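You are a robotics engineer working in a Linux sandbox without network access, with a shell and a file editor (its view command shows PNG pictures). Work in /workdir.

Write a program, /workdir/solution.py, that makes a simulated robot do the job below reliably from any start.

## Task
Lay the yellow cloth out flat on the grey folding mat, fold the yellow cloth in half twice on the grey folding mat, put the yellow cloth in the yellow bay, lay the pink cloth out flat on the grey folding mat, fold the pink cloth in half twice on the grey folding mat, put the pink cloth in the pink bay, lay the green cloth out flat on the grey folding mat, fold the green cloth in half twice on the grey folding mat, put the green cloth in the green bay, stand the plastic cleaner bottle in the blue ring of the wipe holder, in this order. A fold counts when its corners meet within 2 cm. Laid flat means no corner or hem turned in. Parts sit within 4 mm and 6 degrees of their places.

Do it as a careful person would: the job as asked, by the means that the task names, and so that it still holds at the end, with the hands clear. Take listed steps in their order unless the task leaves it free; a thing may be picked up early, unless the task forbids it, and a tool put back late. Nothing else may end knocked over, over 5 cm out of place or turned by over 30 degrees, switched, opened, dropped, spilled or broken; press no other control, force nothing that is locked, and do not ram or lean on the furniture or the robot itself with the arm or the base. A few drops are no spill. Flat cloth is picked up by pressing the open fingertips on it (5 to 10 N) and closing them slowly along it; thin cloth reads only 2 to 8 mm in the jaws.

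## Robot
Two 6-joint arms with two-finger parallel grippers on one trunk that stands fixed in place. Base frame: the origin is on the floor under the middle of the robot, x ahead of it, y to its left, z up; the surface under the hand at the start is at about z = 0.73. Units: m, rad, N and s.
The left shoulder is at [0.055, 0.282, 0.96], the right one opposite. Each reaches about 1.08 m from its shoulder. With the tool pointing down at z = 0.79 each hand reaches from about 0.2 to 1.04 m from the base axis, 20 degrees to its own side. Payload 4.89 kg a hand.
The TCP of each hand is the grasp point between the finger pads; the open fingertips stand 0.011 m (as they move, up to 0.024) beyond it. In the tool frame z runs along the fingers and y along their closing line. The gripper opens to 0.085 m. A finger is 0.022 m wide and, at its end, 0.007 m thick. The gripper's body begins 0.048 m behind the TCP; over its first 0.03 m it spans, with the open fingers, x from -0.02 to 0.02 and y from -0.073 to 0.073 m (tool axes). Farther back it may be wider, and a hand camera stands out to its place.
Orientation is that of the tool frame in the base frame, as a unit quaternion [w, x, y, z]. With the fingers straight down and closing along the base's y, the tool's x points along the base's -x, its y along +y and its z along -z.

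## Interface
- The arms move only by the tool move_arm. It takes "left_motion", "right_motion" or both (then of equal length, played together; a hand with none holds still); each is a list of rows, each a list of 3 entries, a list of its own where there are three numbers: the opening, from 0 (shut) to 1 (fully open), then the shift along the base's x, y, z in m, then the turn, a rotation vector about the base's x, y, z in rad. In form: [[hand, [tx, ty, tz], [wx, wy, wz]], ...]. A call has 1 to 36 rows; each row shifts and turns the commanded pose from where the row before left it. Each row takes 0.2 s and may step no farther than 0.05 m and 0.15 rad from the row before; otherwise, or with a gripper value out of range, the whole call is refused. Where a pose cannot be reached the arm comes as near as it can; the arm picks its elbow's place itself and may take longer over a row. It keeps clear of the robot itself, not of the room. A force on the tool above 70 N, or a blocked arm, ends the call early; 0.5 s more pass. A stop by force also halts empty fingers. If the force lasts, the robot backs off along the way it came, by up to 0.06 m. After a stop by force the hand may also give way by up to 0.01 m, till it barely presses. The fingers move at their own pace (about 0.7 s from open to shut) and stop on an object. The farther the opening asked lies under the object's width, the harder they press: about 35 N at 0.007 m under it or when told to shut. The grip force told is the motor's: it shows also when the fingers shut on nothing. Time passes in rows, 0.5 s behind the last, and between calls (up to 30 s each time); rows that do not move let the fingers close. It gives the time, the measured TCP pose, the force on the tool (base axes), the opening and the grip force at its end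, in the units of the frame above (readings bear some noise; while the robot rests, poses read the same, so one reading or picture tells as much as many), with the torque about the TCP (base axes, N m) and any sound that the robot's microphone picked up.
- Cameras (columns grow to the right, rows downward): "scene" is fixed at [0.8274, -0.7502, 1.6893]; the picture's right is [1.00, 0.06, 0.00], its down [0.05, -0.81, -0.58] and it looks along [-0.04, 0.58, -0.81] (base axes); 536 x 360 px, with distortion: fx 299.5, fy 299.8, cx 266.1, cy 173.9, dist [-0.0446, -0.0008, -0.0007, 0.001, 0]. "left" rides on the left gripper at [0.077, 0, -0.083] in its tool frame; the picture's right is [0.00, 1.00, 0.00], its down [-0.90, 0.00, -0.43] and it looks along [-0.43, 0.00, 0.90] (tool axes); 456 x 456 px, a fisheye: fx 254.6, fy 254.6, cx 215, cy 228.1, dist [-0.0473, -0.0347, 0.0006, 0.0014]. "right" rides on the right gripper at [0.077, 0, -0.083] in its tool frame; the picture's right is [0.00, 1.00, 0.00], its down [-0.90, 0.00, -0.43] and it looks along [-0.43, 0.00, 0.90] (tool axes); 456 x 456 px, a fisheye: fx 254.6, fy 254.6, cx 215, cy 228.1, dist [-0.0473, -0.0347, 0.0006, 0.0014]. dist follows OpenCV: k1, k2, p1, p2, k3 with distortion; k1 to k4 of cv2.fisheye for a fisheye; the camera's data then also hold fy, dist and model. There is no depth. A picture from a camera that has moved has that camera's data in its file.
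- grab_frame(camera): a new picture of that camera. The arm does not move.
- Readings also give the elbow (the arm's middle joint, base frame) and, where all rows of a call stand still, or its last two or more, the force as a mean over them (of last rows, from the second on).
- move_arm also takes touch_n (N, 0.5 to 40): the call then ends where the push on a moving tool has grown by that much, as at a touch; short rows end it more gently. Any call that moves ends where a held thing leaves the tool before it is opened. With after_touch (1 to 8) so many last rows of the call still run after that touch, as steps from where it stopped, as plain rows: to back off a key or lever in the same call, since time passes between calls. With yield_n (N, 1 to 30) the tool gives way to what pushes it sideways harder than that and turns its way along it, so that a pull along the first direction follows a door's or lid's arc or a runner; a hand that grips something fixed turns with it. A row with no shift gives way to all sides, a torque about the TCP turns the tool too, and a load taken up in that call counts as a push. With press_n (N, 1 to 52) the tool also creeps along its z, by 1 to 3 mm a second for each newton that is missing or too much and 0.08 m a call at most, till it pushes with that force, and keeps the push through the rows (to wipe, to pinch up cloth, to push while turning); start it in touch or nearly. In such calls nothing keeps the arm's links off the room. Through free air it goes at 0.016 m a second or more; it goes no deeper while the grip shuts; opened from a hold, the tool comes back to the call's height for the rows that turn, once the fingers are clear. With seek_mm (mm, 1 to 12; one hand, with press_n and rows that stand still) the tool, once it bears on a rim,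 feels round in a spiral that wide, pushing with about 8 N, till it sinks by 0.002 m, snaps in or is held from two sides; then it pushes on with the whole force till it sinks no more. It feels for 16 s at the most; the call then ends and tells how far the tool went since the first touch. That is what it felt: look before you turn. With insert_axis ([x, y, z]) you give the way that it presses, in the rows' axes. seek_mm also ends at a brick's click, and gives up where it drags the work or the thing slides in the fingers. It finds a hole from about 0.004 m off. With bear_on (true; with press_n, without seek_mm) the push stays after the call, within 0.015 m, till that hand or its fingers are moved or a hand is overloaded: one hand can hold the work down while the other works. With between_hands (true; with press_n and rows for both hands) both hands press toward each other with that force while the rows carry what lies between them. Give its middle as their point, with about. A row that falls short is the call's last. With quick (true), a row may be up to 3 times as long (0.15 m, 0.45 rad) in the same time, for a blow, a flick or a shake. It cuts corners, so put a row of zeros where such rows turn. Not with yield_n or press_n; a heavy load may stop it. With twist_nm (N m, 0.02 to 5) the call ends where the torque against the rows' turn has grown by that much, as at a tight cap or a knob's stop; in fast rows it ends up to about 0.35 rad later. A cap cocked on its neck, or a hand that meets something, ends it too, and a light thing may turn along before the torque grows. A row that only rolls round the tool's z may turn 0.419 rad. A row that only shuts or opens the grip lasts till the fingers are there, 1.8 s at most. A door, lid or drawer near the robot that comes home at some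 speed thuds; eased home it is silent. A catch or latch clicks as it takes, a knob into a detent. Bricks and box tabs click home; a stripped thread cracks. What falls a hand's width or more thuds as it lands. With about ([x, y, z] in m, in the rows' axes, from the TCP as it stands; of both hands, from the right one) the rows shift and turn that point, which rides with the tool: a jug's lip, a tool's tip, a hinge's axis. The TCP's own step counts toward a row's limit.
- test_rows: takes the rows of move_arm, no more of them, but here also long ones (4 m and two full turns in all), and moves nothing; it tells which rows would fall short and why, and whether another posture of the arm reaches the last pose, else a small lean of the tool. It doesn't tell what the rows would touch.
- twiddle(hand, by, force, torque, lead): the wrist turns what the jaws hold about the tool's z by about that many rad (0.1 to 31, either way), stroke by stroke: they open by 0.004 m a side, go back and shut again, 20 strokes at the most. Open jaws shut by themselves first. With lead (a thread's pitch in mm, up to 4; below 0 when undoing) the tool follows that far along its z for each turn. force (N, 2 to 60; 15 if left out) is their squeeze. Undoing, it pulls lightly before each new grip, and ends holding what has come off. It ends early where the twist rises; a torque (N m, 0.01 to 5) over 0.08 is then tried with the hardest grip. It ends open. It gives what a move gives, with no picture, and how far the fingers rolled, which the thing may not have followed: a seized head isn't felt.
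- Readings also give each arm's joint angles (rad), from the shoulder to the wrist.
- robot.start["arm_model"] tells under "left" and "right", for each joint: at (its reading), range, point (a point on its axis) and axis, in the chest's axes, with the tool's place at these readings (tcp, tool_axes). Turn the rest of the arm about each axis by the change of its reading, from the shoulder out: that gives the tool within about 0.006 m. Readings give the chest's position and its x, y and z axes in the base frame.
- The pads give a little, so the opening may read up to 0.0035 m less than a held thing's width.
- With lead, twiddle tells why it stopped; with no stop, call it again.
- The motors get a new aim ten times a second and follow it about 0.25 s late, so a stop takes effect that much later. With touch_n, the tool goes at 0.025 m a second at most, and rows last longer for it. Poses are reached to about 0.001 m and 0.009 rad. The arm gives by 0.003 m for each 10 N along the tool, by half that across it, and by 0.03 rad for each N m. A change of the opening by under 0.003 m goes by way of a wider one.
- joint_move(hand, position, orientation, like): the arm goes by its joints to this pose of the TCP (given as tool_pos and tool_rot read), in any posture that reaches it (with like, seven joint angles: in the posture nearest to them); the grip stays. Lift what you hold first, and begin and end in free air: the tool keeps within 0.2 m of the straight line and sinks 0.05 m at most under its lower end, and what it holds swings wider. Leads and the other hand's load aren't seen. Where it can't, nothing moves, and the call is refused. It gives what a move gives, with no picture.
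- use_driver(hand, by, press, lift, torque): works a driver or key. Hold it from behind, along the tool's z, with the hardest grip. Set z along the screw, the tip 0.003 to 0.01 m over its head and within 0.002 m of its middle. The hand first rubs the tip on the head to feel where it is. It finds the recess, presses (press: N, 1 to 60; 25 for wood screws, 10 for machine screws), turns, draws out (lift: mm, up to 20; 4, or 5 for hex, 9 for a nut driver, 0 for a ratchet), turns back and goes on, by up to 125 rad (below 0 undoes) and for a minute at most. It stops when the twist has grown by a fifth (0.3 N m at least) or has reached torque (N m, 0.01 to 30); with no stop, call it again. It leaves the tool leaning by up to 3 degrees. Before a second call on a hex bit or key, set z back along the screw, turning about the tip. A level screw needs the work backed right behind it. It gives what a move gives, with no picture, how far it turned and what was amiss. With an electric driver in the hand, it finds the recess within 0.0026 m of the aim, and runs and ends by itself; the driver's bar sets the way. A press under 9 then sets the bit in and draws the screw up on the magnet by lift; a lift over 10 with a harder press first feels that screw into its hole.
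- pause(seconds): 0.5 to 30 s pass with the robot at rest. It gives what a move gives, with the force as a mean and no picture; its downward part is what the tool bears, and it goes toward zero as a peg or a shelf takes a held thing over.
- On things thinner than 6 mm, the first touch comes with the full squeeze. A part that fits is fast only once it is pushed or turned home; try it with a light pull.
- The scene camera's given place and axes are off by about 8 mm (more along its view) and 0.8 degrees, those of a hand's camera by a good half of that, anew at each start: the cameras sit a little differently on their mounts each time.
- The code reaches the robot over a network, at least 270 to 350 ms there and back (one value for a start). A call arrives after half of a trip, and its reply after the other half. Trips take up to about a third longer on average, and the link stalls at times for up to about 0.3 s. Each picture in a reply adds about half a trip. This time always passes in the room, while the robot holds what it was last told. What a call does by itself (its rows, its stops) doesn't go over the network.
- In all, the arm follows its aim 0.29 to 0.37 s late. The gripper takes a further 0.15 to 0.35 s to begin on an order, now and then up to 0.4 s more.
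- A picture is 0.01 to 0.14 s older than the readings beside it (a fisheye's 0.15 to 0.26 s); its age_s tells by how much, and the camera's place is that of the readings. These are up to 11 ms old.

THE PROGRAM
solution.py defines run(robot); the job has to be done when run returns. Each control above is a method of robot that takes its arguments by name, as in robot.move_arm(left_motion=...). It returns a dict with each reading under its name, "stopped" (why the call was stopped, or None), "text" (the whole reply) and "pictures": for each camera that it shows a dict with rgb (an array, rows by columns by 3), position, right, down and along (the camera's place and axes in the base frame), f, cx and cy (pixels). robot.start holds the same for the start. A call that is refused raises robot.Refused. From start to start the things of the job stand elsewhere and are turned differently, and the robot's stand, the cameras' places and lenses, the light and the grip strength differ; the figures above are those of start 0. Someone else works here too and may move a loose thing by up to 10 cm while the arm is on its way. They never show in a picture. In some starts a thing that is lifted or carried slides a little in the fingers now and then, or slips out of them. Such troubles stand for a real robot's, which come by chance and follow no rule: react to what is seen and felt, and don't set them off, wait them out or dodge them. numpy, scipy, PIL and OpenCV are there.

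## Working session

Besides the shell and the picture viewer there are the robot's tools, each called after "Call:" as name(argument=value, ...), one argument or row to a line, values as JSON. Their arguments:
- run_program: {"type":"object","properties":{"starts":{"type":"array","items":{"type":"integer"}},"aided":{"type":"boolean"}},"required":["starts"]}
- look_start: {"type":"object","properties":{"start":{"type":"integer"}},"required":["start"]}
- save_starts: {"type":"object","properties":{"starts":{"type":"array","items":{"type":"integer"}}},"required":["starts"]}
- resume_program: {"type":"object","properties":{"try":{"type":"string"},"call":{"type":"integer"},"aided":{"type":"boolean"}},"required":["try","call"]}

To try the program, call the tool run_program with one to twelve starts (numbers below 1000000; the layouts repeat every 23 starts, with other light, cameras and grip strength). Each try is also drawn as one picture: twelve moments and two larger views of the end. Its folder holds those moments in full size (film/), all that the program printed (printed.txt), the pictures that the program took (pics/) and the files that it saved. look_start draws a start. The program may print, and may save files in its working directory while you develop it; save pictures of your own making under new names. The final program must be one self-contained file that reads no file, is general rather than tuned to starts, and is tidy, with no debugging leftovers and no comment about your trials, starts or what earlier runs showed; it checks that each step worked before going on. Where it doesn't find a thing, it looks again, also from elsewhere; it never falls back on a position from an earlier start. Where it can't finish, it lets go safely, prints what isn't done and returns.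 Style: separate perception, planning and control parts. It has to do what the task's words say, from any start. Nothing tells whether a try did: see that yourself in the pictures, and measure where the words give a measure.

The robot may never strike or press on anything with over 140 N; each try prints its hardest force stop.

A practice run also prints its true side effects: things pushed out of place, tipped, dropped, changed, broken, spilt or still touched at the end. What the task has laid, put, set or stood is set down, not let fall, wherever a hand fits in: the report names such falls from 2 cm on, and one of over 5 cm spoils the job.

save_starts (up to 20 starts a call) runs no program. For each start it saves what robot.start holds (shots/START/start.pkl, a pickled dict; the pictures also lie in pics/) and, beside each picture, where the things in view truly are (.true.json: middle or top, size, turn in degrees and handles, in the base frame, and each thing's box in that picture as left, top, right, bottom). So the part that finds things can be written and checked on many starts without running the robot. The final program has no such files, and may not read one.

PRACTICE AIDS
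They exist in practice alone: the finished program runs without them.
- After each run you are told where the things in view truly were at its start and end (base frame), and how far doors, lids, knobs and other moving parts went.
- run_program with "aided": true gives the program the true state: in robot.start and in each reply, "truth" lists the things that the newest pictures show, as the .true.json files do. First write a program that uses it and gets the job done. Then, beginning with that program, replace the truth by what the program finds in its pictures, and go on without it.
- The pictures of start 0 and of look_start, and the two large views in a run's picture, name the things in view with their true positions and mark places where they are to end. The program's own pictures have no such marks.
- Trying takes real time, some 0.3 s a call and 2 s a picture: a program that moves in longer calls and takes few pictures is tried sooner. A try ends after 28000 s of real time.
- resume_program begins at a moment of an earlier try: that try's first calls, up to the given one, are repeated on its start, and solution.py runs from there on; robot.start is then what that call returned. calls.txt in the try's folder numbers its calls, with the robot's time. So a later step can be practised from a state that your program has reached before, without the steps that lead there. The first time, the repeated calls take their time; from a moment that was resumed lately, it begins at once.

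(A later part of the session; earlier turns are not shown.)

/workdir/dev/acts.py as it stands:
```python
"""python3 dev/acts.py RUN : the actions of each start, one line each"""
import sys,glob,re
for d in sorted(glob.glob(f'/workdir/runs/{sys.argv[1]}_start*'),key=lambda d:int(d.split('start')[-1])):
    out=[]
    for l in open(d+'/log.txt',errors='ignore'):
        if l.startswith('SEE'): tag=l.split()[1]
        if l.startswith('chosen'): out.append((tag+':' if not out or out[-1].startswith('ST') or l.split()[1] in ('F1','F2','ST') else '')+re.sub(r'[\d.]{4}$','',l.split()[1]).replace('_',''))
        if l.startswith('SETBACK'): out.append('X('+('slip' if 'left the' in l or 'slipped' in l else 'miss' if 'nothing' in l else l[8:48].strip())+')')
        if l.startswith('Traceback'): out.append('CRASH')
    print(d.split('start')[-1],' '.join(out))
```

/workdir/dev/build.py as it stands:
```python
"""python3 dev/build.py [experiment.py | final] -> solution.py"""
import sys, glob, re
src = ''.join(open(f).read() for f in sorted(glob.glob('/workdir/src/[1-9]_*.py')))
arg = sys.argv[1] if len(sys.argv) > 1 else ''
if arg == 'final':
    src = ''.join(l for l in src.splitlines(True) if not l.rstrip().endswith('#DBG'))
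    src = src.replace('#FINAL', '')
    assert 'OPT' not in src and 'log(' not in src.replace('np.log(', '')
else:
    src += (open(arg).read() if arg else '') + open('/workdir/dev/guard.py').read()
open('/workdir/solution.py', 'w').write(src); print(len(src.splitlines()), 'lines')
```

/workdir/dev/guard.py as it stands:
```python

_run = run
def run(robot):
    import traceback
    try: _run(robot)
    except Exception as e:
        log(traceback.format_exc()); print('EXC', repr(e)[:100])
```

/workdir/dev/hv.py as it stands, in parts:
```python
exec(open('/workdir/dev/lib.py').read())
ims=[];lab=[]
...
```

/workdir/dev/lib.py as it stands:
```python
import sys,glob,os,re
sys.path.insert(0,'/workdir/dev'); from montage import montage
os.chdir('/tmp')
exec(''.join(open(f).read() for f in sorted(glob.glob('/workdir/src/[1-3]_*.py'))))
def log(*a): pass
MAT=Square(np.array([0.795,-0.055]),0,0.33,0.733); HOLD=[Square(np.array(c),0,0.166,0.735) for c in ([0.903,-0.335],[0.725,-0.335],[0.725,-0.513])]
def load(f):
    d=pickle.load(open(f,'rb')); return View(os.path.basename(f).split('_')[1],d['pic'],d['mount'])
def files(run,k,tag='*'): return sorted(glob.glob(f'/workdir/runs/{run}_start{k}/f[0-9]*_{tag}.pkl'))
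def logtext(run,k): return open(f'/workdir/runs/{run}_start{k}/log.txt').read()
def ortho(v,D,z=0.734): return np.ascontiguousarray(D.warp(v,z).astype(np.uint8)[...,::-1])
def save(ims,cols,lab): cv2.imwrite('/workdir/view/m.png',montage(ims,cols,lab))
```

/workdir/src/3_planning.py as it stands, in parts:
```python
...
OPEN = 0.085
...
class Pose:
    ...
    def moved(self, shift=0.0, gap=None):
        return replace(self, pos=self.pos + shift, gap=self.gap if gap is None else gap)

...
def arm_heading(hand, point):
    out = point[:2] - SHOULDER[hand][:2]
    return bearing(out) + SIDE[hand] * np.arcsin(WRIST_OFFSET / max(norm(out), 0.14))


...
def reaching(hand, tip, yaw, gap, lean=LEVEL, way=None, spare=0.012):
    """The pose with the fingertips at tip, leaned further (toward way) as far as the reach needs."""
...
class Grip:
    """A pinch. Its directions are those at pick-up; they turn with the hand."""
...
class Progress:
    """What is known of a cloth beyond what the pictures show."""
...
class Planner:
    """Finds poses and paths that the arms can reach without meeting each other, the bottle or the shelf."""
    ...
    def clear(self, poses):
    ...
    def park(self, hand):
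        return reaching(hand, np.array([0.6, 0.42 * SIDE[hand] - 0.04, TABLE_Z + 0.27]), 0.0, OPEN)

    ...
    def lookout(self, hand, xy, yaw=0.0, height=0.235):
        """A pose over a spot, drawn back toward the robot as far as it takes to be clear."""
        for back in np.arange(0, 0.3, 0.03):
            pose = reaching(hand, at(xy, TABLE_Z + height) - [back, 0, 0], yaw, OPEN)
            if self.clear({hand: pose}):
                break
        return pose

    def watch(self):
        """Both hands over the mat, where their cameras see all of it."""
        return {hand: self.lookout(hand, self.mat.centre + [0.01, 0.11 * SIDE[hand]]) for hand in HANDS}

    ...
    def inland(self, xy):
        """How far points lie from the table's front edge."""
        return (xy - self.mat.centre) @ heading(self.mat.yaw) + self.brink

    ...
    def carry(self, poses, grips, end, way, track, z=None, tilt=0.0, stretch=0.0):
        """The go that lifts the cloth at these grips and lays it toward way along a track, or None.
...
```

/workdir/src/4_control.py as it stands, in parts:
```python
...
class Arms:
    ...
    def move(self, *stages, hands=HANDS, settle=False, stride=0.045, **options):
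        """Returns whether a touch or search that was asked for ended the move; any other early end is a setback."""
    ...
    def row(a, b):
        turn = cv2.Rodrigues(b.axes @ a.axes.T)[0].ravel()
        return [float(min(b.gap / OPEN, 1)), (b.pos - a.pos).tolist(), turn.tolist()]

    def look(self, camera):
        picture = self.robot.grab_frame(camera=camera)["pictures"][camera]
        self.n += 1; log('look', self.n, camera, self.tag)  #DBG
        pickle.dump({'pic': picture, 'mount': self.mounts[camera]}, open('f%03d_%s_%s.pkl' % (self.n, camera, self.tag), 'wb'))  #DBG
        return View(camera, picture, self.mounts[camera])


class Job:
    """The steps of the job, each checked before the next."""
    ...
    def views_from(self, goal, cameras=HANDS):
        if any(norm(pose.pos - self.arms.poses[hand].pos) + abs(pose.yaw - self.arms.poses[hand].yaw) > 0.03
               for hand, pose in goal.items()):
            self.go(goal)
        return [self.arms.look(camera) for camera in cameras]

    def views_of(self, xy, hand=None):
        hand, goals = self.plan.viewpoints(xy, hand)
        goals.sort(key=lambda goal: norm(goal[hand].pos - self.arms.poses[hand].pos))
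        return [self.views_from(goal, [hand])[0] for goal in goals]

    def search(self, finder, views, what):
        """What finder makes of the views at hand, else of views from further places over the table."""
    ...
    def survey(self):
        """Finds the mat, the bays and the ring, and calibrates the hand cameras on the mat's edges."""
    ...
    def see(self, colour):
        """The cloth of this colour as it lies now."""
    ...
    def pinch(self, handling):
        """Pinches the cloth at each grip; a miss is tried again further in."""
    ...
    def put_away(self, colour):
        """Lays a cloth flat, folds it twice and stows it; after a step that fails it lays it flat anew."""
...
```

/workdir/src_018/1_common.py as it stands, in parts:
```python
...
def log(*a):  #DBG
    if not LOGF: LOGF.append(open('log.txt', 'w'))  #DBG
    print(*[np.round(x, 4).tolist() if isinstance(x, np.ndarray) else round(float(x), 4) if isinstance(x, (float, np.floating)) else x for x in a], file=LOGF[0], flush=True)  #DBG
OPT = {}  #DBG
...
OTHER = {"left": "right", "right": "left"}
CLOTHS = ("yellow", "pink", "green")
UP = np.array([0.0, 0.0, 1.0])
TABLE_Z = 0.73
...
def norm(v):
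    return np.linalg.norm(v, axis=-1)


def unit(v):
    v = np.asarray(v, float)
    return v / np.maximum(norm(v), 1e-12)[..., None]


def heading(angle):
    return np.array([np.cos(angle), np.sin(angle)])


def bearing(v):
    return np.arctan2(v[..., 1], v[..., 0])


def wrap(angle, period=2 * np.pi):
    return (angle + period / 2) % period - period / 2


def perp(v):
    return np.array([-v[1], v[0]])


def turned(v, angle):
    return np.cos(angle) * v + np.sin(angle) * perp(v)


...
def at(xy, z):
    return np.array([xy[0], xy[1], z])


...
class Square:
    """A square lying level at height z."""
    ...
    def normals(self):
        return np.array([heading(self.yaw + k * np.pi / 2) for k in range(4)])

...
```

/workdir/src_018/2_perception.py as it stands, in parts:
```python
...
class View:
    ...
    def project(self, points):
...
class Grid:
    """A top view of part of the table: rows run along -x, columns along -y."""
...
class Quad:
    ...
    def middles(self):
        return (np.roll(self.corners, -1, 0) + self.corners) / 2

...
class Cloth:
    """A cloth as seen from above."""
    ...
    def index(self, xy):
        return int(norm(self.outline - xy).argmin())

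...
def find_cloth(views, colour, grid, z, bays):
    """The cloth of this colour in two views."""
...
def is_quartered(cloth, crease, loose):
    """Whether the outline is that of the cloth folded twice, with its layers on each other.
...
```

```bash
cd /workdir; cat > dev/x19.py <<'EOF'

def shots(job, xy, loose, kind):
    arms, plan, tag = job.arms, job.plan, job.arms.tag
    arms.tag = 'l' + kind + tag
    try: job.views_from({'right': plan.lookout('right', xy + 0.05 * heading(0.0), 0.0, 0.07), 'left': plan.park('left')}, ['right'])
    except Setback: log('no view l')
    corner = xy + 0.09 * loose
    for hand, off in product(('right', 'left'), (0.0, 0.5, -0.5, 0.8, -0.8)):
        ahead = arm_heading(hand, corner); yaw = ahead + wrap(bearing(-loose) + off - ahead)
        pose = reaching(hand, at(corner + 0.032 * heading(yaw), TABLE_Z + 0.046), yaw, OPEN, 0.35 * heading(yaw))
        if plan.clear({hand: pose}) and norm(pose.lean - 0.35 * heading(yaw)) < 0.1:
            arms.tag = 'k' + kind + tag
            try:
                job.go({hand: pose.moved(0.04 * UP), OTHER[hand]: plan.park(OTHER[hand])})
                arms.move({hand: pose}, hands=[hand], settle=True); arms.look(hand)
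                arms.move({hand: pose.moved(0.06 * UP)}, hands=[hand])
            except Setback: log('no view k')
            break
    arms.tag = tag

def stow2(plan, poses, cloth, progress, bay, hold, bite, tilt):
    q = cloth.quad
    hem = np.argmin(q.normals @ progress.crease)
    if hold == 'C':
        k = np.argmax(q.corners @ progress.loose)
        out, point, half, ways = unit(q.normals[k] + q.normals[k - 1]), q.corners[k], 0.0905, [turned(n, np.pi / 4) for n in bay.normals()]
    else:
        out, point, half, ways = q.normals[hem], q.middles[hem], 0.064, list(bay.normals())
    near = cloth.outline[np.abs((cloth.outline - point) @ perp(out)) < 0.014]
    point = point + ((near - point) @ out).max() * out
    gap, lean, hang = bite + 0.007, 0.06, 2 * half - bite
    grip = Grip(point + (gap / 2 - bite) * out, perp(out), out, -0.004 * out, gap, (), lean=-lean * out, drift=-gap / 2 * out, least=0.0026, firm=True)
    track = [(hang + 0.014, hang + 0.055), (hang + 0.014, hang + 0.008), (hang - 0.03, hang - 0.025), (0.02, 0.02), (0.0, 0.005)]
    for way in sorted(ways, key=lambda way: -way @ out):
        found = plan.carry(poses, {'right': grip}, bay.centre + (half - bite) * way, way, track, bay.z, tilt=tilt - lean)
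        if found: return found, out
    return None, None

_job, _folds = run, Job.folds_of
def run(robot):
    k = int(round(robot.start['pictures']['scene']['f'] * 100))
    mock = type(robot).__name__ == 'Mock'
    rng = np.random.default_rng(k + 3); t0 = time.time(); order = []
    colour = CLOTHS[k % 3 * (not mock)]; other = 'pink' if colour == 'green' else 'green'
    def cap(folds):
        OPT['peek'] = False
        if time.time() - t0 > (12 if mock else 2850) and folds is None: raise KeyboardInterrupt
    def folds_of(job, cloth, progress):
        folds = _folds(job, cloth, progress)
        q = cloth.quad
        if not (progress.folds == 1 and 0.88 < cloth.area / 0.128 ** 2 < 1.1 and q.gaps.max() < 0.024): return folds
        arms, plan = job.arms, job.plan
        base = arms.tag; mat = Square(plan.mat.point(-0.02), plan.mat.yaw, 0.166, plan.mat.z)
        log('FRESH', base, folds); log('LOOSE', base, progress.crease, progress.loose, q.centre); shots(job, q.centre, progress.loose, 'mat')
        in_bay = False
        def peek(name):
            tag = arms.tag; arms.tag = name + tag; arms.look('right'); arms.tag = tag
        for n in range(1, 5):
            if time.time() - t0 > 3250: raise KeyboardInterrupt
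            if not order: order.extend(rng.permutation(8))
            j = order.pop(); arms.tag = '%sx%d' % (base, n)
            hold, tilt = 'CH'[j % 2], (0.0, 0.5)[j // 2 % 2]
            bite = dict(C=(0.032, 0.046), H=(0.024, 0.034))[hold][j // 4]
            in_bay = not in_bay and rng.random() < 0.5
            bay = plan.bays[other] if in_bay else mat
            go, out = stow2(plan, arms.poses, cloth, progress, bay, hold, bite, tilt)
            if go is None and hold == 'C' and n > 1:
                order.insert(0, j); hold, bite = 'H', 0.028
                go, out = stow2(plan, arms.poses, cloth, progress, bay, hold, bite, tilt)
            if go is None: log('no practice plan'); order.append(j); break
            log('PRACTICE', arms.tag, dict(hold=hold, bite=bite, tilt=tilt, bay=bool(in_bay)))
            tip = job.tip_pleats; job.tip_pleats = lambda grips: None
            try: job.pinch(go)
            finally: job.tip_pleats = tip
            peek('a')
            arms.move(*go.lift, hands=['right'], stride=0.035, settle=True); peek('b')
            if plan.inland(arms.poses['right'].pos[:2]) > 0: tag = arms.tag; arms.tag = 's' + tag; arms.look('scene'); arms.tag = tag
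            arms.move(*go.lay, hands=['right'], stride=0.025, settle=True); peek('c')
            held, way = arms.poses['right'], go.way
            end = held.tip[:2]
            opened = reaching('right', held.tip + (0.002 + 0.004 * tilt) * UP, held.yaw, arms.gap('right') + 0.014, held.lean)
            arms.move(*[{'right': opened}] * 4, {'right': opened.moved(-0.04 * opened.axis)}, hands=['right'], stride=0.012, settle=True); peek('d')
            def blade(ahead, height): return {'right': reaching('right', at(end + ahead * way, bay.z + height), held.yaw, 0.0)}
            if rng.random() < 0.7:
                log('SWEEP')
                arms.move(blade(-0.02, 0.04), {}, blade(-0.02, 0.012), blade(-0.018, 0.009), hands=['right'], stride=0.02)
                arms.move(blade(bite - 0.009, 0.007), {}, hands=['right'], stride=0.006)
                arms.move({}, {}, {}, hands=['right'], press_n=5)
                arms.move(blade(bite - 0.009, 0.04), hands=['right'], settle=True); peek('e')
            pose = arms.poses['right']
            arms.move({'right': reaching('right', pose.tip + 0.04 * UP, pose.yaw, OPEN)}, hands=['right'])
            turn = bearing(way) - bearing(out)
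            progress.crease, progress.loose = turned(progress.crease, turn), turned(progress.loose, turn)
            log('LOOSE', arms.tag, progress.crease, progress.loose, bay.centre); shots(job, bay.centre, progress.loose, 'bay')
            seen = find_cloth(job.views_of(bay.centre, 'right'), colour, Grid(bay.centre, 0.15, 0.001), bay.z, plan.bays)
            if seen is None: break
            cloth.__dict__.update(seen.__dict__)
            log('INBAY', arms.tag, cloth.area / 0.128 ** 2, (cloth.outline - bay.centre).dot(way).max(), (cloth.outline - bay.centre).dot(way).min(), is_quartered(cloth, progress.crease, progress.loose))
            if not (0.86 < cloth.area / 0.128 ** 2 < 1.15 and cloth.quad.gaps.max() < 0.028): break
        arms.tag = base
        cloth.__dict__.update(job.see(colour).__dict__)
        return None
    Job.folds_of = folds_of
    OPT.update(cap=cap)
    job = Job(robot); log('COLOUR', colour)
    try:
        job.survey(); job.put_away(colour)
    except KeyboardInterrupt: print('time cap')
    except Setback as s: print(s)
EOF
python3 dev/build.py dev/x19.py; for k in 0 3; do timeout 300 python3 dev/mock.py $k | grep -v NEAR | tail; grep -E "PRACTICE|no view|no practice|INBAY|FRESH" /tmp/mock/log.txt | head -20; done
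```

```text
1993 lines
time cap
t 1576 {'pink': np.int64(6), 'green': 0, 'yellow': np.int64(7)} [ 1.09 -0.19  0.73]
FRESH y6 2
PRACTICE y6x1 {'hold': 'C', 'bite': 0.032, 'tilt': 0.5, 'bay': True}
time cap
t 1649 {'pink': np.int64(6), 'green': 0, 'yellow': np.int64(7)} [ 1.048 -0.154  0.73 ]
FRESH y6 2
PRACTICE y6x1 {'hold': 'H', 'bite': 0.024, 'tilt': 0.5, 'bay': False}
INBAY y6x1 1.0377 0.0655 -0.0655 True
PRACTICE y6x2 {'hold': 'C', 'bite': 0.032, 'tilt': 0.0, 'bay': False}
INBAY y6x2 1.0377 0.0906 -0.0913 True
PRACTICE y6x3 {'hold': 'H', 'bite': 0.034, 'tilt': 0.0, 'bay': True}
```

```bash
cd /workdir; cat > /tmp/t.py <<'EOF'
exec(open('/workdir/dev/lib.py').read())
src=open('/workdir/dev/x19.py').read(); exec(src[src.index('def stow2'):src.index('_job, _folds')])
plan=Planner(); plan.mat=MAT; plan.brink=0.204; plan.bays=dict(zip(CLOTHS,HOLD)); plan.cap=np.array([1.05,-0.25,0.852])
def sq(c,yaw):
    S=Square(np.array(c),yaw,0.128,0.733); C=[S.point(a*0.064,b*0.064) for a,b in ((1,1),(-1,1),(-1,-1),(1,-1))]
    return Cloth(np.vstack([np.linspace(C[i],C[(i+1)%4],128,endpoint=False) for i in range(4)]),[],np.zeros(512),np.zeros((0,2)))
mat=Square(MAT.point(-0.02),0,0.166,0.733)
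for c,name in (([0.775,-0.053],'mat'),([0.725,-0.513],'green'),([0.725,-0.335],'pink')):
  for a in range(4):
    for s in (1,-1):
        cr=heading(a*np.pi/2); pr=Progress(2,cr,unit(-cr+s*perp(cr))); row=[]
        for hold,bite in (('C',0.04),('H',0.03)):
            for bay in ([mat]+HOLD if name=='mat' else [mat]):
                go,out=stow2(plan,plan.watch(),sq(c,0.02),pr,bay,hold,bite,0.5)
                row.append('%s%4s'%(hold,'-' if go is None else int(np.degrees(bearing(go.way)))))
        print(name,np.round(cr),np.round(pr.loose,1),row)
EOF
python3 /tmp/t.py
```

```text
mat [1. 0.] [-0.7  0.7] ['C 135', 'C 135', 'C 135', 'C 135', 'H 180', 'H 180', 'H 180', 'H 180']
mat [1. 0.] [-0.7 -0.7] ['C-135', 'C-135', 'C-135', 'C-135', 'H 180', 'H 180', 'H 180', 'H 180']
mat [0. 1.] [-0.7 -0.7] ['C-135', 'C-135', 'C-135', 'C-135', 'H -90', 'H -90', 'H -90', 'H -90']
mat [0. 1.] [ 0.7 -0.7] ['C -45', 'C -45', 'C -45', 'C -45', 'H -90', 'H -90', 'H -90', 'H -90']
mat [-1.  0.] [ 0.7 -0.7] ['C -45', 'C -45', 'C -45', 'C -45', 'H   0', 'H   0', 'H   0', 'H   0']
mat [-1.  0.] [0.7 0.7] ['C  45', 'C  45', 'C  45', 'C  45', 'H   0', 'H   0', 'H   0', 'H   0']
mat [-0. -1.] [0.7 0.7] ['C  45', 'C  45', 'C  45', 'C  45', 'H  90', 'H  90', 'H  90', 'H  90']
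mat [-0. -1.] [-0.7  0.7] ['C 135', 'C 135', 'C 135', 'C 135', 'H  90', 'H  90', 'H  90', 'H  90']
green [1. 0.] [-0.7  0.7] ['C   -', 'H 180']
green [1. 0.] [-0.7 -0.7] ['C   -', 'H 180']
green [0. 1.] [-0.7 -0.7] ['C   -', 'H -90']
green [0. 1.] [ 0.7 -0.7] ['C   -', 'H -90']
green [-1.  0.] [ 0.7 -0.7] ['C   -', 'H   0']
green [-1.  0.] [0.7 0.7] ['C   -', 'H   0']
green [-0. -1.] [0.7 0.7] ['C   -', 'H  90']
green [-0. -1.] [-0.7  0.7] ['C   -', 'H  90']
pink [1. 0.] [-0.7  0.7] ['C   -', 'H 180']
pink [1. 0.] [-0.7 -0.7] ['C   -', 'H 180']
pink [0. 1.] [-0.7 -0.7] ['C   -', 'H -90']
pink [0. 1.] [ 0.7 -0.7] ['C   -', 'H -90']
pink [-1.  0.] [ 0.7 -0.7] ['C   -', 'H   0']
pink [-1.  0.] [0.7 0.7] ['C   -', 'H   0']
pink [-0. -1.] [0.7 0.7] ['C   -', 'H  90']
pink [-0. -1.] [-0.7  0.7] ['C   -', 'H  90']
```

```bash
cd /workdir; python3 dev/build.py dev/x19.py
```

```text
1993 lines
```

Call:
run_program(
  starts=[95,96,97,98,99,100,101,102,103,104,105,106],
)

```text
start 95: the program ran to its end; ended at 739 s after 284 calls; force stops 0; side effects: none; picture: runs/019_start95/film.png
truly, at the start (base frame, m): yellow cloth middle [0.735, 0.182, 0.748]; grey folding mat top [0.795, -0.055, 0.733], turned -90.0 degrees; yellow bay top [0.903, -0.335, 0.735], turned -90.0 degrees; pink cloth middle [0.95, 0.228, 0.757]; pink bay top [0.725, -0.335, 0.735], turned -90.0 degrees; green cloth middle [0.814, 0.395, 0.746]; green bay top [0.725, -0.513, 0.735], turned -90.0 degrees; plastic cleaner bottle middle [1.048, -0.154, 0.804], turned -173.0 degrees
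truly, at the end (base frame, m): yellow cloth middle [0.735, 0.182, 0.748]; grey folding mat top [0.795, -0.055, 0.733], turned -90.0 degrees; yellow bay top [0.903, -0.335, 0.735], turned -90.0 degrees; pink cloth middle [0.95, 0.228, 0.757]; pink bay top [0.725, -0.335, 0.735], turned -90.0 degrees; green cloth middle [0.756, -0.08, 0.746]; green bay top [0.725, -0.513, 0.735], turned -90.0 degrees; plastic cleaner bottle middle [1.048, -0.154, 0.804], turned -173.0 degrees; sample cup middle [0.88, 0.65, 1.13], turned 180.0 degrees
time cap

start 96: the program ran to its end; ended at 605 s after 238 calls; force stops 0; side effects: none; picture: runs/019_start96/film.png
truly, at the start (base frame, m): yellow cloth middle [0.764, 0.237, 0.749]; grey folding mat top [0.795, -0.055, 0.733], turned -90.0 degrees; yellow bay top [0.903, -0.335, 0.735], turned -90.0 degrees; pink cloth middle [0.953, 0.199, 0.751]; pink bay top [0.725, -0.335, 0.735], turned -90.0 degrees; green cloth middle [0.814, 0.395, 0.746]; green bay top [0.725, -0.513, 0.735], turned -90.0 degrees; plastic cleaner bottle middle [1.073, -0.264, 0.804], turned 43.0 degrees; sample cup middle [0.88, 0.65, 1.13], turned 180.0 degrees
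truly, at the end (base frame, m): yellow cloth middle [0.764, 0.237, 0.749]; grey folding mat top [0.795, -0.055, 0.733], turned -90.0 degrees; yellow bay top [0.903, -0.335, 0.735], turned -90.0 degrees; pink cloth middle [0.796, -0.069, 0.737]; pink bay top [0.725, -0.335, 0.735], turned -90.0 degrees; green cloth middle [0.814, 0.395, 0.746]; green bay top [0.725, -0.513, 0.735], turned -90.0 degrees; plastic cleaner bottle middle [1.073, -0.264, 0.804], turned 43.0 degrees
time cap

start 97: the program ran to its end; ended at 579 s after 224 calls; force stops 0; side effects: none; picture: runs/019_start97/film.png
truly, at the start (base frame, m): yellow cloth middle [0.764, 0.237, 0.749]; grey folding mat top [0.795, -0.055, 0.733], turned -90.0 degrees; yellow bay top [0.903, -0.335, 0.735], turned -90.0 degrees; pink cloth middle [0.93, 0.23, 0.752]; pink bay top [0.725, -0.335, 0.735], turned -90.0 degrees; green cloth middle [0.814, 0.395, 0.746]; green bay top [0.725, -0.513, 0.735], turned -90.0 degrees; plastic cleaner bottle middle [1.033, -0.081, 0.804], turned -171.0 degrees
truly, at the end (base frame, m): yellow cloth middle [0.764, 0.237, 0.749]; grey folding mat top [0.795, -0.055, 0.733], turned -90.0 degrees; yellow bay top [0.903, -0.335, 0.735], turned -90.0 degrees; pink cloth middle [0.735, -0.045, 0.744]; pink bay top [0.725, -0.335, 0.735], turned -90.0 degrees; green cloth middle [0.814, 0.395, 0.746]; green bay top [0.725, -0.513, 0.735], turned -90.0 degrees; plastic cleaner bottle middle [1.033, -0.081, 0.804], turned -171.0 degrees
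time cap

start 98: the program ran to its end; ended at 680 s after 285 calls; force stops 0; side effects: none; picture: runs/019_start98/film.png
truly, at the start (base frame, m): yellow cloth middle [0.764, 0.237, 0.749]; grey folding mat top [0.795, -0.055, 0.733], turned -90.0 degrees; yellow bay top [0.903, -0.335, 0.735], turned -90.0 degrees; pink cloth middle [0.958, 0.182, 0.748]; pink bay top [0.725, -0.335, 0.735], turned -90.0 degrees; green cloth middle [0.814, 0.395, 0.746]; green bay top [0.725, -0.513, 0.735], turned -90.0 degrees; plastic cleaner bottle middle [1.066, -0.302, 0.804], turned -122.0 degrees; sample cup middle [0.88, 0.65, 1.13], turned 180.0 degrees; sample cup middle [0.97, 0.64, 1.13], turned 180.0 degrees
truly, at the end (base frame, m): yellow cloth middle [0.764, 0.237, 0.749]; grey folding mat top [0.795, -0.055, 0.733], turned -90.0 degrees; yellow bay top [0.903, -0.335, 0.735], turned -90.0 degrees; pink cloth middle [0.756, -0.074, 0.745]; pink bay top [0.725, -0.335, 0.735], turned -90.0 degrees; green cloth middle [0.814, 0.395, 0.746]; green bay top [0.725, -0.513, 0.735], turned -90.0 degrees; plastic cleaner bottle middle [1.066, -0.302, 0.804], turned -122.0 degrees
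time cap

start 99: the program ran to its end; ended at 766 s after 309 calls; force stops 0; side effects: none; picture: runs/019_start99/film.png
truly, at the start (base frame, m): yellow cloth middle [0.764, 0.237, 0.749]; grey folding mat top [0.795, -0.055, 0.733], turned -90.0 degrees; yellow bay top [0.903, -0.335, 0.735], turned -90.0 degrees; pink cloth middle [0.997, 0.22, 0.746]; pink bay top [0.725, -0.335, 0.735], turned -90.0 degrees; green cloth middle [0.814, 0.395, 0.746]; green bay top [0.725, -0.513, 0.735], turned -90.0 degrees; plastic cleaner bottle middle [1.047, -0.223, 0.804], turned -159.0 degrees; sample cup middle [0.88, 0.65, 1.13], turned 180.0 degrees; sample cup middle [0.97, 0.64, 1.13], turned 180.0 degrees
truly, at the end (base frame, m): yellow cloth middle [0.703, -0.468, 0.752]; grey folding mat top [0.795, -0.055, 0.733], turned -90.0 degrees; yellow bay top [0.903, -0.335, 0.735], turned -90.0 degrees; pink cloth middle [0.997, 0.22, 0.746]; pink bay top [0.725, -0.335, 0.735], turned -90.0 degrees; green cloth middle [0.814, 0.395, 0.746]; green bay top [0.725, -0.513, 0.735], turned -90.0 degrees; plastic cleaner bottle middle [1.047, -0.223, 0.804], turned -159.0 degrees; sample cup middle [0.88, 0.65, 1.13], turned 180.0 degrees
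time cap

start 100: the program ran to its end; ended at 716 s after 279 calls; force stops 0; side effects: none; picture: runs/019_start100/film.png
truly, at the start (base frame, m): yellow cloth middle [0.763, 0.237, 0.749]; grey folding mat top [0.795, -0.055, 0.733], turned -90.0 degrees; yellow bay top [0.903, -0.335, 0.735], turned -90.0 degrees; pink cloth middle [0.963, 0.195, 0.75]; pink bay top [0.725, -0.335, 0.735], turned -90.0 degrees; green cloth middle [0.813, 0.396, 0.746]; green bay top [0.725, -0.513, 0.735], turned -90.0 degrees; plastic cleaner bottle middle [1.075, -0.224, 0.804], turned 47.0 degrees; sample cup middle [0.88, 0.65, 1.13], turned -180.0 degrees
truly, at the end (base frame, m): yellow cloth middle [0.764, 0.237, 0.749]; grey folding mat top [0.795, -0.055, 0.733], turned -90.0 degrees; yellow bay top [0.903, -0.335, 0.735], turned -90.0 degrees; pink cloth middle [0.765, -0.053, 0.739]; pink bay top [0.725, -0.335, 0.735], turned -90.0 degrees; green cloth middle [0.813, 0.396, 0.746]; green bay top [0.725, -0.513, 0.735], turned -90.0 degrees; plastic cleaner bottle middle [1.075, -0.224, 0.804], turned 47.0 degrees; sample cup middle [0.88, 0.65, 1.13], turned -180.0 degrees
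time cap

start 101: the program ran to its end; ended at 777 s after 316 calls; force stops 0; side effects: none; picture: runs/019_start101/film.png
truly, at the start (base frame, m): yellow cloth middle [0.764, 0.237, 0.749]; grey folding mat top [0.795, -0.055, 0.733], turned -90.0 degrees; yellow bay top [0.903, -0.335, 0.735], turned -90.0 degrees; pink cloth middle [0.961, 0.199, 0.75]; pink bay top [0.725, -0.335, 0.735], turned -90.0 degrees; green cloth middle [0.814, 0.395, 0.746]; green bay top [0.725, -0.513, 0.735], turned -90.0 degrees; plastic cleaner bottle middle [1.048, -0.27, 0.804], turned -96.0 degrees; sample cup middle [0.88, 0.65, 1.13], turned 180.0 degrees
truly, at the end (base frame, m): yellow cloth middle [0.698, -0.478, 0.749]; grey folding mat top [0.795, -0.055, 0.733], turned -90.0 degrees; yellow bay top [0.903, -0.335, 0.735], turned -90.0 degrees; pink cloth middle [0.961, 0.199, 0.75]; pink bay top [0.725, -0.335, 0.735], turned -90.0 degrees; green cloth middle [0.814, 0.395, 0.746]; green bay top [0.725, -0.513, 0.735], turned -90.0 degrees; plastic cleaner bottle middle [1.048, -0.27, 0.804], turned -96.0 degrees; sample cup middle [0.88, 0.65, 1.13], turned 180.0 degrees
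time cap

start 102: the program ran to its end; ended at 693 s after 289 calls; force stops 0; side effects: none; picture: runs/019_start102/film.png
truly, at the start (base frame, m): yellow cloth middle [0.764, 0.237, 0.749]; grey folding mat top [0.795, -0.055, 0.733], turned -90.0 degrees; yellow bay top [0.903, -0.335, 0.735], turned -90.0 degrees; pink cloth middle [0.945, 0.173, 0.745]; pink bay top [0.725, -0.335, 0.735], turned -90.0 degrees; green cloth middle [0.814, 0.395, 0.746]; green bay top [0.725, -0.513, 0.735], turned -90.0 degrees; plastic cleaner bottle middle [1.031, -0.02, 0.804], turned 36.0 degrees; sample cup middle [0.88, 0.65, 1.13], turned 180.0 degrees
truly, at the end (base frame, m): yellow cloth middle [0.764, 0.237, 0.749]; grey folding mat top [0.795, -0.055, 0.733], turned -90.0 degrees; yellow bay top [0.903, -0.335, 0.735], turned -90.0 degrees; pink cloth middle [0.74, -0.097, 0.743]; pink bay top [0.725, -0.335, 0.735], turned -90.0 degrees; green cloth middle [0.814, 0.395, 0.746]; green bay top [0.725, -0.513, 0.735], turned -90.0 degrees; plastic cleaner bottle middle [1.031, -0.02, 0.804], turned 36.0 degrees
time cap

start 103: the program ran to its end; ended at 592 s after 229 calls; force stops 0; side effects: none; picture: runs/019_start103/film.png
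truly, at the start (base frame, m): yellow cloth middle [0.764, 0.237, 0.749]; grey folding mat top [0.795, -0.055, 0.733], turned -90.0 degrees; yellow bay top [0.903, -0.335, 0.735], turned -90.0 degrees; pink cloth middle [0.969, 0.185, 0.751]; pink bay top [0.725, -0.335, 0.735], turned -90.0 degrees; green cloth middle [0.814, 0.395, 0.746]; green bay top [0.725, -0.513, 0.735], turned -90.0 degrees; plastic cleaner bottle middle [1.068, -0.187, 0.804], turned -11.0 degrees
truly, at the end (base frame, m): yellow cloth middle [0.764, 0.237, 0.749]; grey folding mat top [0.795, -0.055, 0.733], turned -90.0 degrees; yellow bay top [0.903, -0.335, 0.735], turned -90.0 degrees; pink cloth middle [0.826, -0.067, 0.744]; pink bay top [0.725, -0.335, 0.735], turned -90.0 degrees; green cloth middle [0.814, 0.395, 0.746]; green bay top [0.725, -0.513, 0.735], turned -90.0 degrees; plastic cleaner bottle middle [1.068, -0.187, 0.804], turned -11.0 degrees
time cap

start 104: the program ran to its end; ended at 601 s after 230 calls; force stops 0; side effects: none; picture: runs/019_start104/film.png
truly, at the start (base frame, m): yellow cloth middle [0.764, 0.237, 0.749]; grey folding mat top [0.795, -0.055, 0.733], turned -90.0 degrees; yellow bay top [0.903, -0.335, 0.735], turned -90.0 degrees; pink cloth middle [0.929, 0.192, 0.747]; pink bay top [0.725, -0.335, 0.735], turned -90.0 degrees; green cloth middle [0.814, 0.395, 0.746]; green bay top [0.725, -0.513, 0.735], turned -90.0 degrees; plastic cleaner bottle middle [1.094, -0.24, 0.804], turned 31.0 degrees
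truly, at the end (base frame, m): yellow cloth middle [0.764, 0.237, 0.749]; grey folding mat top [0.795, -0.055, 0.733], turned -90.0 degrees; yellow bay top [0.903, -0.335, 0.735], turned -90.0 degrees; pink cloth middle [0.781, -0.053, 0.739]; pink bay top [0.725, -0.335, 0.735], turned -90.0 degrees; green cloth middle [0.814, 0.395, 0.746]; green bay top [0.725, -0.513, 0.735], turned -90.0 degrees; plastic cleaner bottle middle [1.094, -0.24, 0.804], turned 31.0 degrees
time cap

start 105: the program ran to its end; ended at 659 s after 243 calls; force stops 0; side effects: none; picture: runs/019_start105/film.png
truly, at the start (base frame, m): yellow cloth middle [0.764, 0.237, 0.749]; grey folding mat top [0.795, -0.055, 0.733], turned -90.0 degrees; yellow bay top [0.903, -0.335, 0.735], turned -90.0 degrees; pink cloth middle [0.954, 0.206, 0.748]; pink bay top [0.725, -0.335, 0.735], turned -90.0 degrees; green cloth middle [0.814, 0.395, 0.746]; green bay top [0.725, -0.513, 0.735], turned -90.0 degrees; plastic cleaner bottle middle [1.056, -0.204, 0.804], turned -110.0 degrees
truly, at the end (base frame, m): yellow cloth middle [0.764, 0.237, 0.749]; grey folding mat top [0.795, -0.055, 0.733], turned -90.0 degrees; yellow bay top [0.903, -0.335, 0.735], turned -90.0 degrees; pink cloth middle [0.781, -0.052, 0.74]; pink bay top [0.725, -0.335, 0.735], turned -90.0 degrees; green cloth middle [0.814, 0.395, 0.746]; green bay top [0.725, -0.513, 0.735], turned -90.0 degrees; plastic cleaner bottle middle [1.056, -0.204, 0.804], turned -110.0 degrees
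time cap

start 106: the program ran to its end; ended at 675 s after 255 calls; force stops 0; side effects: none; picture: runs/019_start106/film.png
truly, at the start (base frame, m): yellow cloth middle [0.764, 0.237, 0.749]; grey folding mat top [0.795, -0.055, 0.733], turned -90.0 degrees; yellow bay top [0.903, -0.335, 0.735], turned -90.0 degrees; pink cloth middle [0.952, 0.2, 0.752]; pink bay top [0.725, -0.335, 0.735], turned -90.0 degrees; green cloth middle [0.814, 0.395, 0.746]; green bay top [0.725, -0.513, 0.735], turned -90.0 degrees; plastic cleaner bottle middle [1.057, -0.088, 0.804], turned -114.0 degrees; sample cup middle [0.88, 0.65, 1.13], turned 180.0 degrees
truly, at the end (base frame, m): yellow cloth middle [0.765, 0.236, 0.748]; grey folding mat top [0.795, -0.055, 0.733], turned -90.0 degrees; yellow bay top [0.903, -0.335, 0.735], turned -90.0 degrees; pink cloth middle [0.952, 0.2, 0.752]; pink bay top [0.725, -0.335, 0.735], turned -90.0 degrees; green cloth middle [0.716, -0.294, 0.75]; green bay top [0.725, -0.513, 0.735], turned -90.0 degrees; plastic cleaner bottle middle [1.057, -0.088, 0.804], turned -114.0 degrees; sample cup middle [0.88, 0.65, 1.13], turned 180.0 degrees
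time cap
```

```bash
cd /workdir; python3 dev/acts.py 019 | cut -c1-330; for k in $(seq 95 106); do echo == $k; grep -E "^(FRESH|PRACTICE|SWEEP|INBAY|no view|no practice|SETBACK)" runs/019_start$k/log.txt | cut -c1-130; done
```

```text
95 g0:T T S P1 P2D TOW g6:F1 g7:F2 T S K S S P1 P1 P1 RUB31 P2D TOW g19:F1 g20:F2
96 p0:T T T S P1 P2D TOW p7:F1 p8:F2 X(the fingers did not get hold of the clot) P2 P2D TOW p12:F1 p13:F2 S
97 p0:T T X(slip) T S S X(slip) S S K P1 P1 P2V TOW p12:F1 p13:F2 T T S
98 p0:T S P2 P2D TOW p5:F1 p6:F2 T S K P2V TOW p12:F1 p13:F2 X(the fingers did not get hold of the clot)
99 y0:T T S P2 RUB29 P2D TOW RUB12 y8:F1 y9:F2 T T T S K T S P0 P2V TOW RUB12 RUB10 y22:F1 y23:F2
100 p0:T S P2 K K P2V TOW p7:F1 p8:F2 T T S K P2V TOW RUB12 P2V TOW RUB11 p19:F1 p20:F2
101 y0:T T K P2 P2V TOW RUB11 y7:F1 y8:F2 T S S S S P0 RUB18 RUB22 P2D TOW RUB13 y20:F1 y21:F2
102 p0:T X(slip) T S P2 P2V TOW p6:F1 p7:F2 T S P1 P2V TOW RUB11 p14:F1 p15:F2
103 p0:T S P1 RUB29 P2D TOW p6:F1 p7:F2 T S P2 P2D TOW p13:F1 p14:F2 T S
104 p0:T S P1 P2D TOW p5:F1 p6:F2 T S P1 P1 P2V TOW p13:F1 p14:F2
105 p0:T P1 P2D TOW p4:F1 p5:F2 T T S P1 P2V TOW p12:F1 p13:F2 T K P2D TOW p18:F1 p19:F2 X(slip)
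106 g0:T T S P1 P2D TOW g6:F1 g7:F2 T S P1 K P1 P2D TOW P2V TOW RUB11 g18:F1 g19:F2
== 95
FRESH g21 2
PRACTICE g21x1 {'hold': 'H', 'bite': 0.024, 'tilt': 0.5, 'bay': True}
INBAY g21x1 1.0126 0.0644 -0.0815 False
PRACTICE g21x2 {'hold': 'H', 'bite': 0.034, 'tilt': 0.5, 'bay': False}
SWEEP
INBAY g21x2 0.9416 0.0721 -0.0832 False
== 96
SETBACK the fingers did not get hold of the cloth
FRESH p14 2
PRACTICE p14x1 {'hold': 'C', 'bite': 0.032, 'tilt': 0.0, 'bay': True}
SWEEP
INBAY p14x1 1.0411 0.0785 -0.093 True
PRACTICE p14x2 {'hold': 'H', 'bite': 0.034, 'tilt': 0.5, 'bay': False}
SWEEP
INBAY p14x2 1.2264 0.0814 -0.1291 False
== 97
SETBACK stopped in row 4 (left hand): the held thing left the tool; the commanded pose is now the measured one
SETBACK the cloth slipped out
FRESH p14 2
PRACTICE p14x1 {'hold': 'H', 'bite': 0.024, 'tilt': 0.0, 'bay': True}
SWEEP
INBAY p14x1 0.9992 0.0895 -0.0605 False
no practice plan
== 98
FRESH p7 2
PRACTICE p7x1 {'hold': 'C', 'bite': 0.046, 'tilt': 0.0, 'bay': True}
INBAY p7x1 1.0636 0.0795 -0.093 False
no practice plan
FRESH p14 2
PRACTICE p14x1 {'hold': 'H', 'bite': 0.034, 'tilt': 0.5, 'bay': False}
INBAY p14x1 1.0312 0.0651 -0.0753 True
PRACTICE p14x2 {'hold': 'C', 'bite': 0.032, 'tilt': 0.0, 'bay': True}
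SWEEP
INBAY p14x2 1.0359 0.0832 -0.0916 False
PRACTICE p14x3 {'hold': 'C', 'bite': 0.046, 'tilt': 0.5, 'bay': False}
INBAY p14x3 1.1188 0.0779 -0.0982 False
PRACTICE p14x4 {'hold': 'C', 'bite': 0.032, 'tilt': 0.5, 'bay': False}
SETBACK the fingers did not get hold of the cloth
== 99
FRESH y10 None
PRACTICE y10x1 {'hold': 'C', 'bite': 0.046, 'tilt': 0.0, 'bay': True}
SWEEP
INBAY y10x1 1.0866 0.0826 -0.0873 False
no practice plan
FRESH y24 None
PRACTICE y24x1 {'hold': 'H', 'bite': 0.034, 'tilt': 0.0, 'bay': True}
INBAY y24x1 1.2216 0.0544 -0.0891 False
== 100
FRESH p9 2
PRACTICE p9x1 {'hold': 'C', 'bite': 0.046, 'tilt': 0.0, 'bay': True}
SWEEP
INBAY p9x1 0.9997 0.1144 -0.0583 True
no practice plan
FRESH p21 2
PRACTICE p21x1 {'hold': 'H', 'bite': 0.024, 'tilt': 0.0, 'bay': False}
SWEEP
INBAY p21x1 1.083 0.0624 -0.0772 False
== 101
FRESH y9 2
PRACTICE y9x1 {'hold': 'H', 'bite': 0.034, 'tilt': 0.0, 'bay': False}
INBAY y9x1 0.9385 0.0606 -0.0894 False
PRACTICE y9x2 {'hold': 'C', 'bite': 0.032, 'tilt': 0.5, 'bay': False}
SWEEP
INBAY y9x2 1.1775 0.0995 -0.1086 False
FRESH y22 None
PRACTICE y22x1 {'hold': 'H', 'bite': 0.034, 'tilt': 0.5, 'bay': True}
SWEEP
INBAY y22x1 1.2215 0.0585 -0.0864 False
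== 102
SETBACK stopped in row 3 (left hand): the held thing left the tool; the commanded pose is now the measured one
FRESH p8 2
PRACTICE p8x1 {'hold': 'H', 'bite': 0.034, 'tilt': 0.0, 'bay': False}
SWEEP
INBAY p8x1 1.1762 0.0835 -0.0865 False
FRESH p16 2
PRACTICE p16x1 {'hold': 'H', 'bite': 0.024, 'tilt': 0.5, 'bay': False}
INBAY p16x1 0.9888 0.0615 -0.0935 False
PRACTICE p16x2 {'hold': 'H', 'bite': 0.034, 'tilt': 0.5, 'bay': True}
INBAY p16x2 0.9847 0.0585 -0.0858 False
PRACTICE p16x3 {'hold': 'H', 'bite': 0.028, 'tilt': 0.5, 'bay': False}
SWEEP
INBAY p16x3 1.3204 0.0654 -0.1121 False
== 103
FRESH p8 2
PRACTICE p8x1 {'hold': 'C', 'bite': 0.046, 'tilt': 0.5, 'bay': False}
INBAY p8x1 1.0239 0.0852 -0.0846 True
PRACTICE p8x2 {'hold': 'C', 'bite': 0.046, 'tilt': 0.0, 'bay': True}
INBAY p8x2 1.0833 0.0794 -0.0901 False
no practice plan
== 104
FRESH p15 None
PRACTICE p15x1 {'hold': 'H', 'bite': 0.034, 'tilt': 0.5, 'bay': False}
SWEEP
INBAY p15x1 1.1765 0.0944 -0.0602 False
== 105
FRESH p6 None
PRACTICE p6x1 {'hold': 'H', 'bite': 0.034, 'tilt': 0.5, 'bay': True}
INBAY p6x1 1.1493 0.0565 -0.0845 False
SETBACK stopped in row 4 (left hand): the held thing left the tool; the commanded pose is now the measured one
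== 106
FRESH g20 None
PRACTICE g20x1 {'hold': 'H', 'bite': 0.024, 'tilt': 0.5, 'bay': True}
SWEEP
INBAY g20x1 1.1864 0.0714 -0.0615 False
```

```bash
cd /workdir; cat > dev/sw.py <<'EOF'
"""python3 dev/sw.py RUN HOLD lo hi [S]: one row per practice stow: before, own-camera stages, after, corner view"""
exec(open('/workdir/dev/lib.py').read())
def sharp(g,a=1.5,s=5): g=g.astype(np.float32); return np.clip(g+a*(g-cv2.GaussianBlur(g,(0,0),s)),0,255).astype(np.uint8)
def starts(run): return sorted(int(d.split('start')[1]) for d in glob.glob(f'/workdir/runs/{run}_start*'))
def frame(run,k,tag):
    m=re.search(rf'LOOSE {tag} (\[.*?\]) (\[.*?\]) (\[.*?\])',logtext(run,k))
    if not m: return None
    cr,lo,c=(np.array(eval(x)) for x in m.groups()); return c,cr,perp(cr)*np.sign(perp(cr)@lo)
def canon(run,k,tag,kind,S,half=0.095,off=(0,0)):
    F=files(run,k,'*_'+kind+('bay' if 'x' in tag else 'mat')+tag); fr=frame(run,k,tag)
    if not F or fr is None: return np.zeros((S,S,3),np.uint8)
    c,cr,side=fr; c=c-off[0]*cr+off[1]*side
    v=load(F[0]); u=np.linspace(-half,half,S); xy=c-u[:,None,None]*cr-u[None,:,None]*side
    return sharp(cv2.remap(v.rgb,v.project(np.dstack([xy,np.full((S,S),0.74)])).astype(np.float32),None,cv2.INTER_CUBIC)[...,::-1])
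def own(run,k,name,S,box=(95,120,335,360)):
    F=files(run,k,'*_'+name)
    if not F: return np.zeros((S,S,3),np.uint8)
    im=load(F[0]).rgb[box[1]:box[3],box[0]:box[2],::-1]
    return sharp(cv2.resize(im,(S,S),interpolation=cv2.INTER_CUBIC),1.0)
def stows(run):
    for k in starts(run):
        T=logtext(run,k)
        for m in re.finditer(r'PRACTICE (\S+) (\{.*\})',T):
            tag=m.group(1); rest=T[m.end():]; rest=rest[:re.search('INBAY|SETBACK|$',rest).start()]
            base,n=tag.split('x'); prev=base if n=='1' else '%sx%d'%(base,int(n)-1)
            yield dict(k=k,tag=tag,prev=prev,gaps=[round(1000*float(g),1) for g in re.findall(r"PINCH \{'right': (\S+)\}",rest)],sweep='SWEEP' in rest,text=rest,**eval(m.group(2)))
if __name__=='__main__':
    run,hold,lo,hi=sys.argv[1],sys.argv[2],int(sys.argv[3]),int(sys.argv[4]); S=int(sys.argv[5]) if len(sys.argv)>5 else 240; ims=[];lab=[]
    for r in [r for r in stows(run) if r['hold']==hold][lo:hi]:
        k,tag=r['k'],r['tag']
        ims+=[canon(run,k,r['prev'],'l',S)]+[own(run,k,n+tag,S,(45,110,385,450)) for n in 'abcde']+[canon(run,k,tag,'l',S),canon(run,k,tag,'k',S,0.045,(0.045,0.045))]
        lab+=['%s %s'%(k,tag),'b%s g%s'%(r['bite'],r['gaps']),'','t%s'%r['tilt'],'','','','']
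    save(ims,8,lab)
EOF
python3 dev/sw.py 019 C 0 5 245
```

```text
(no output)
```

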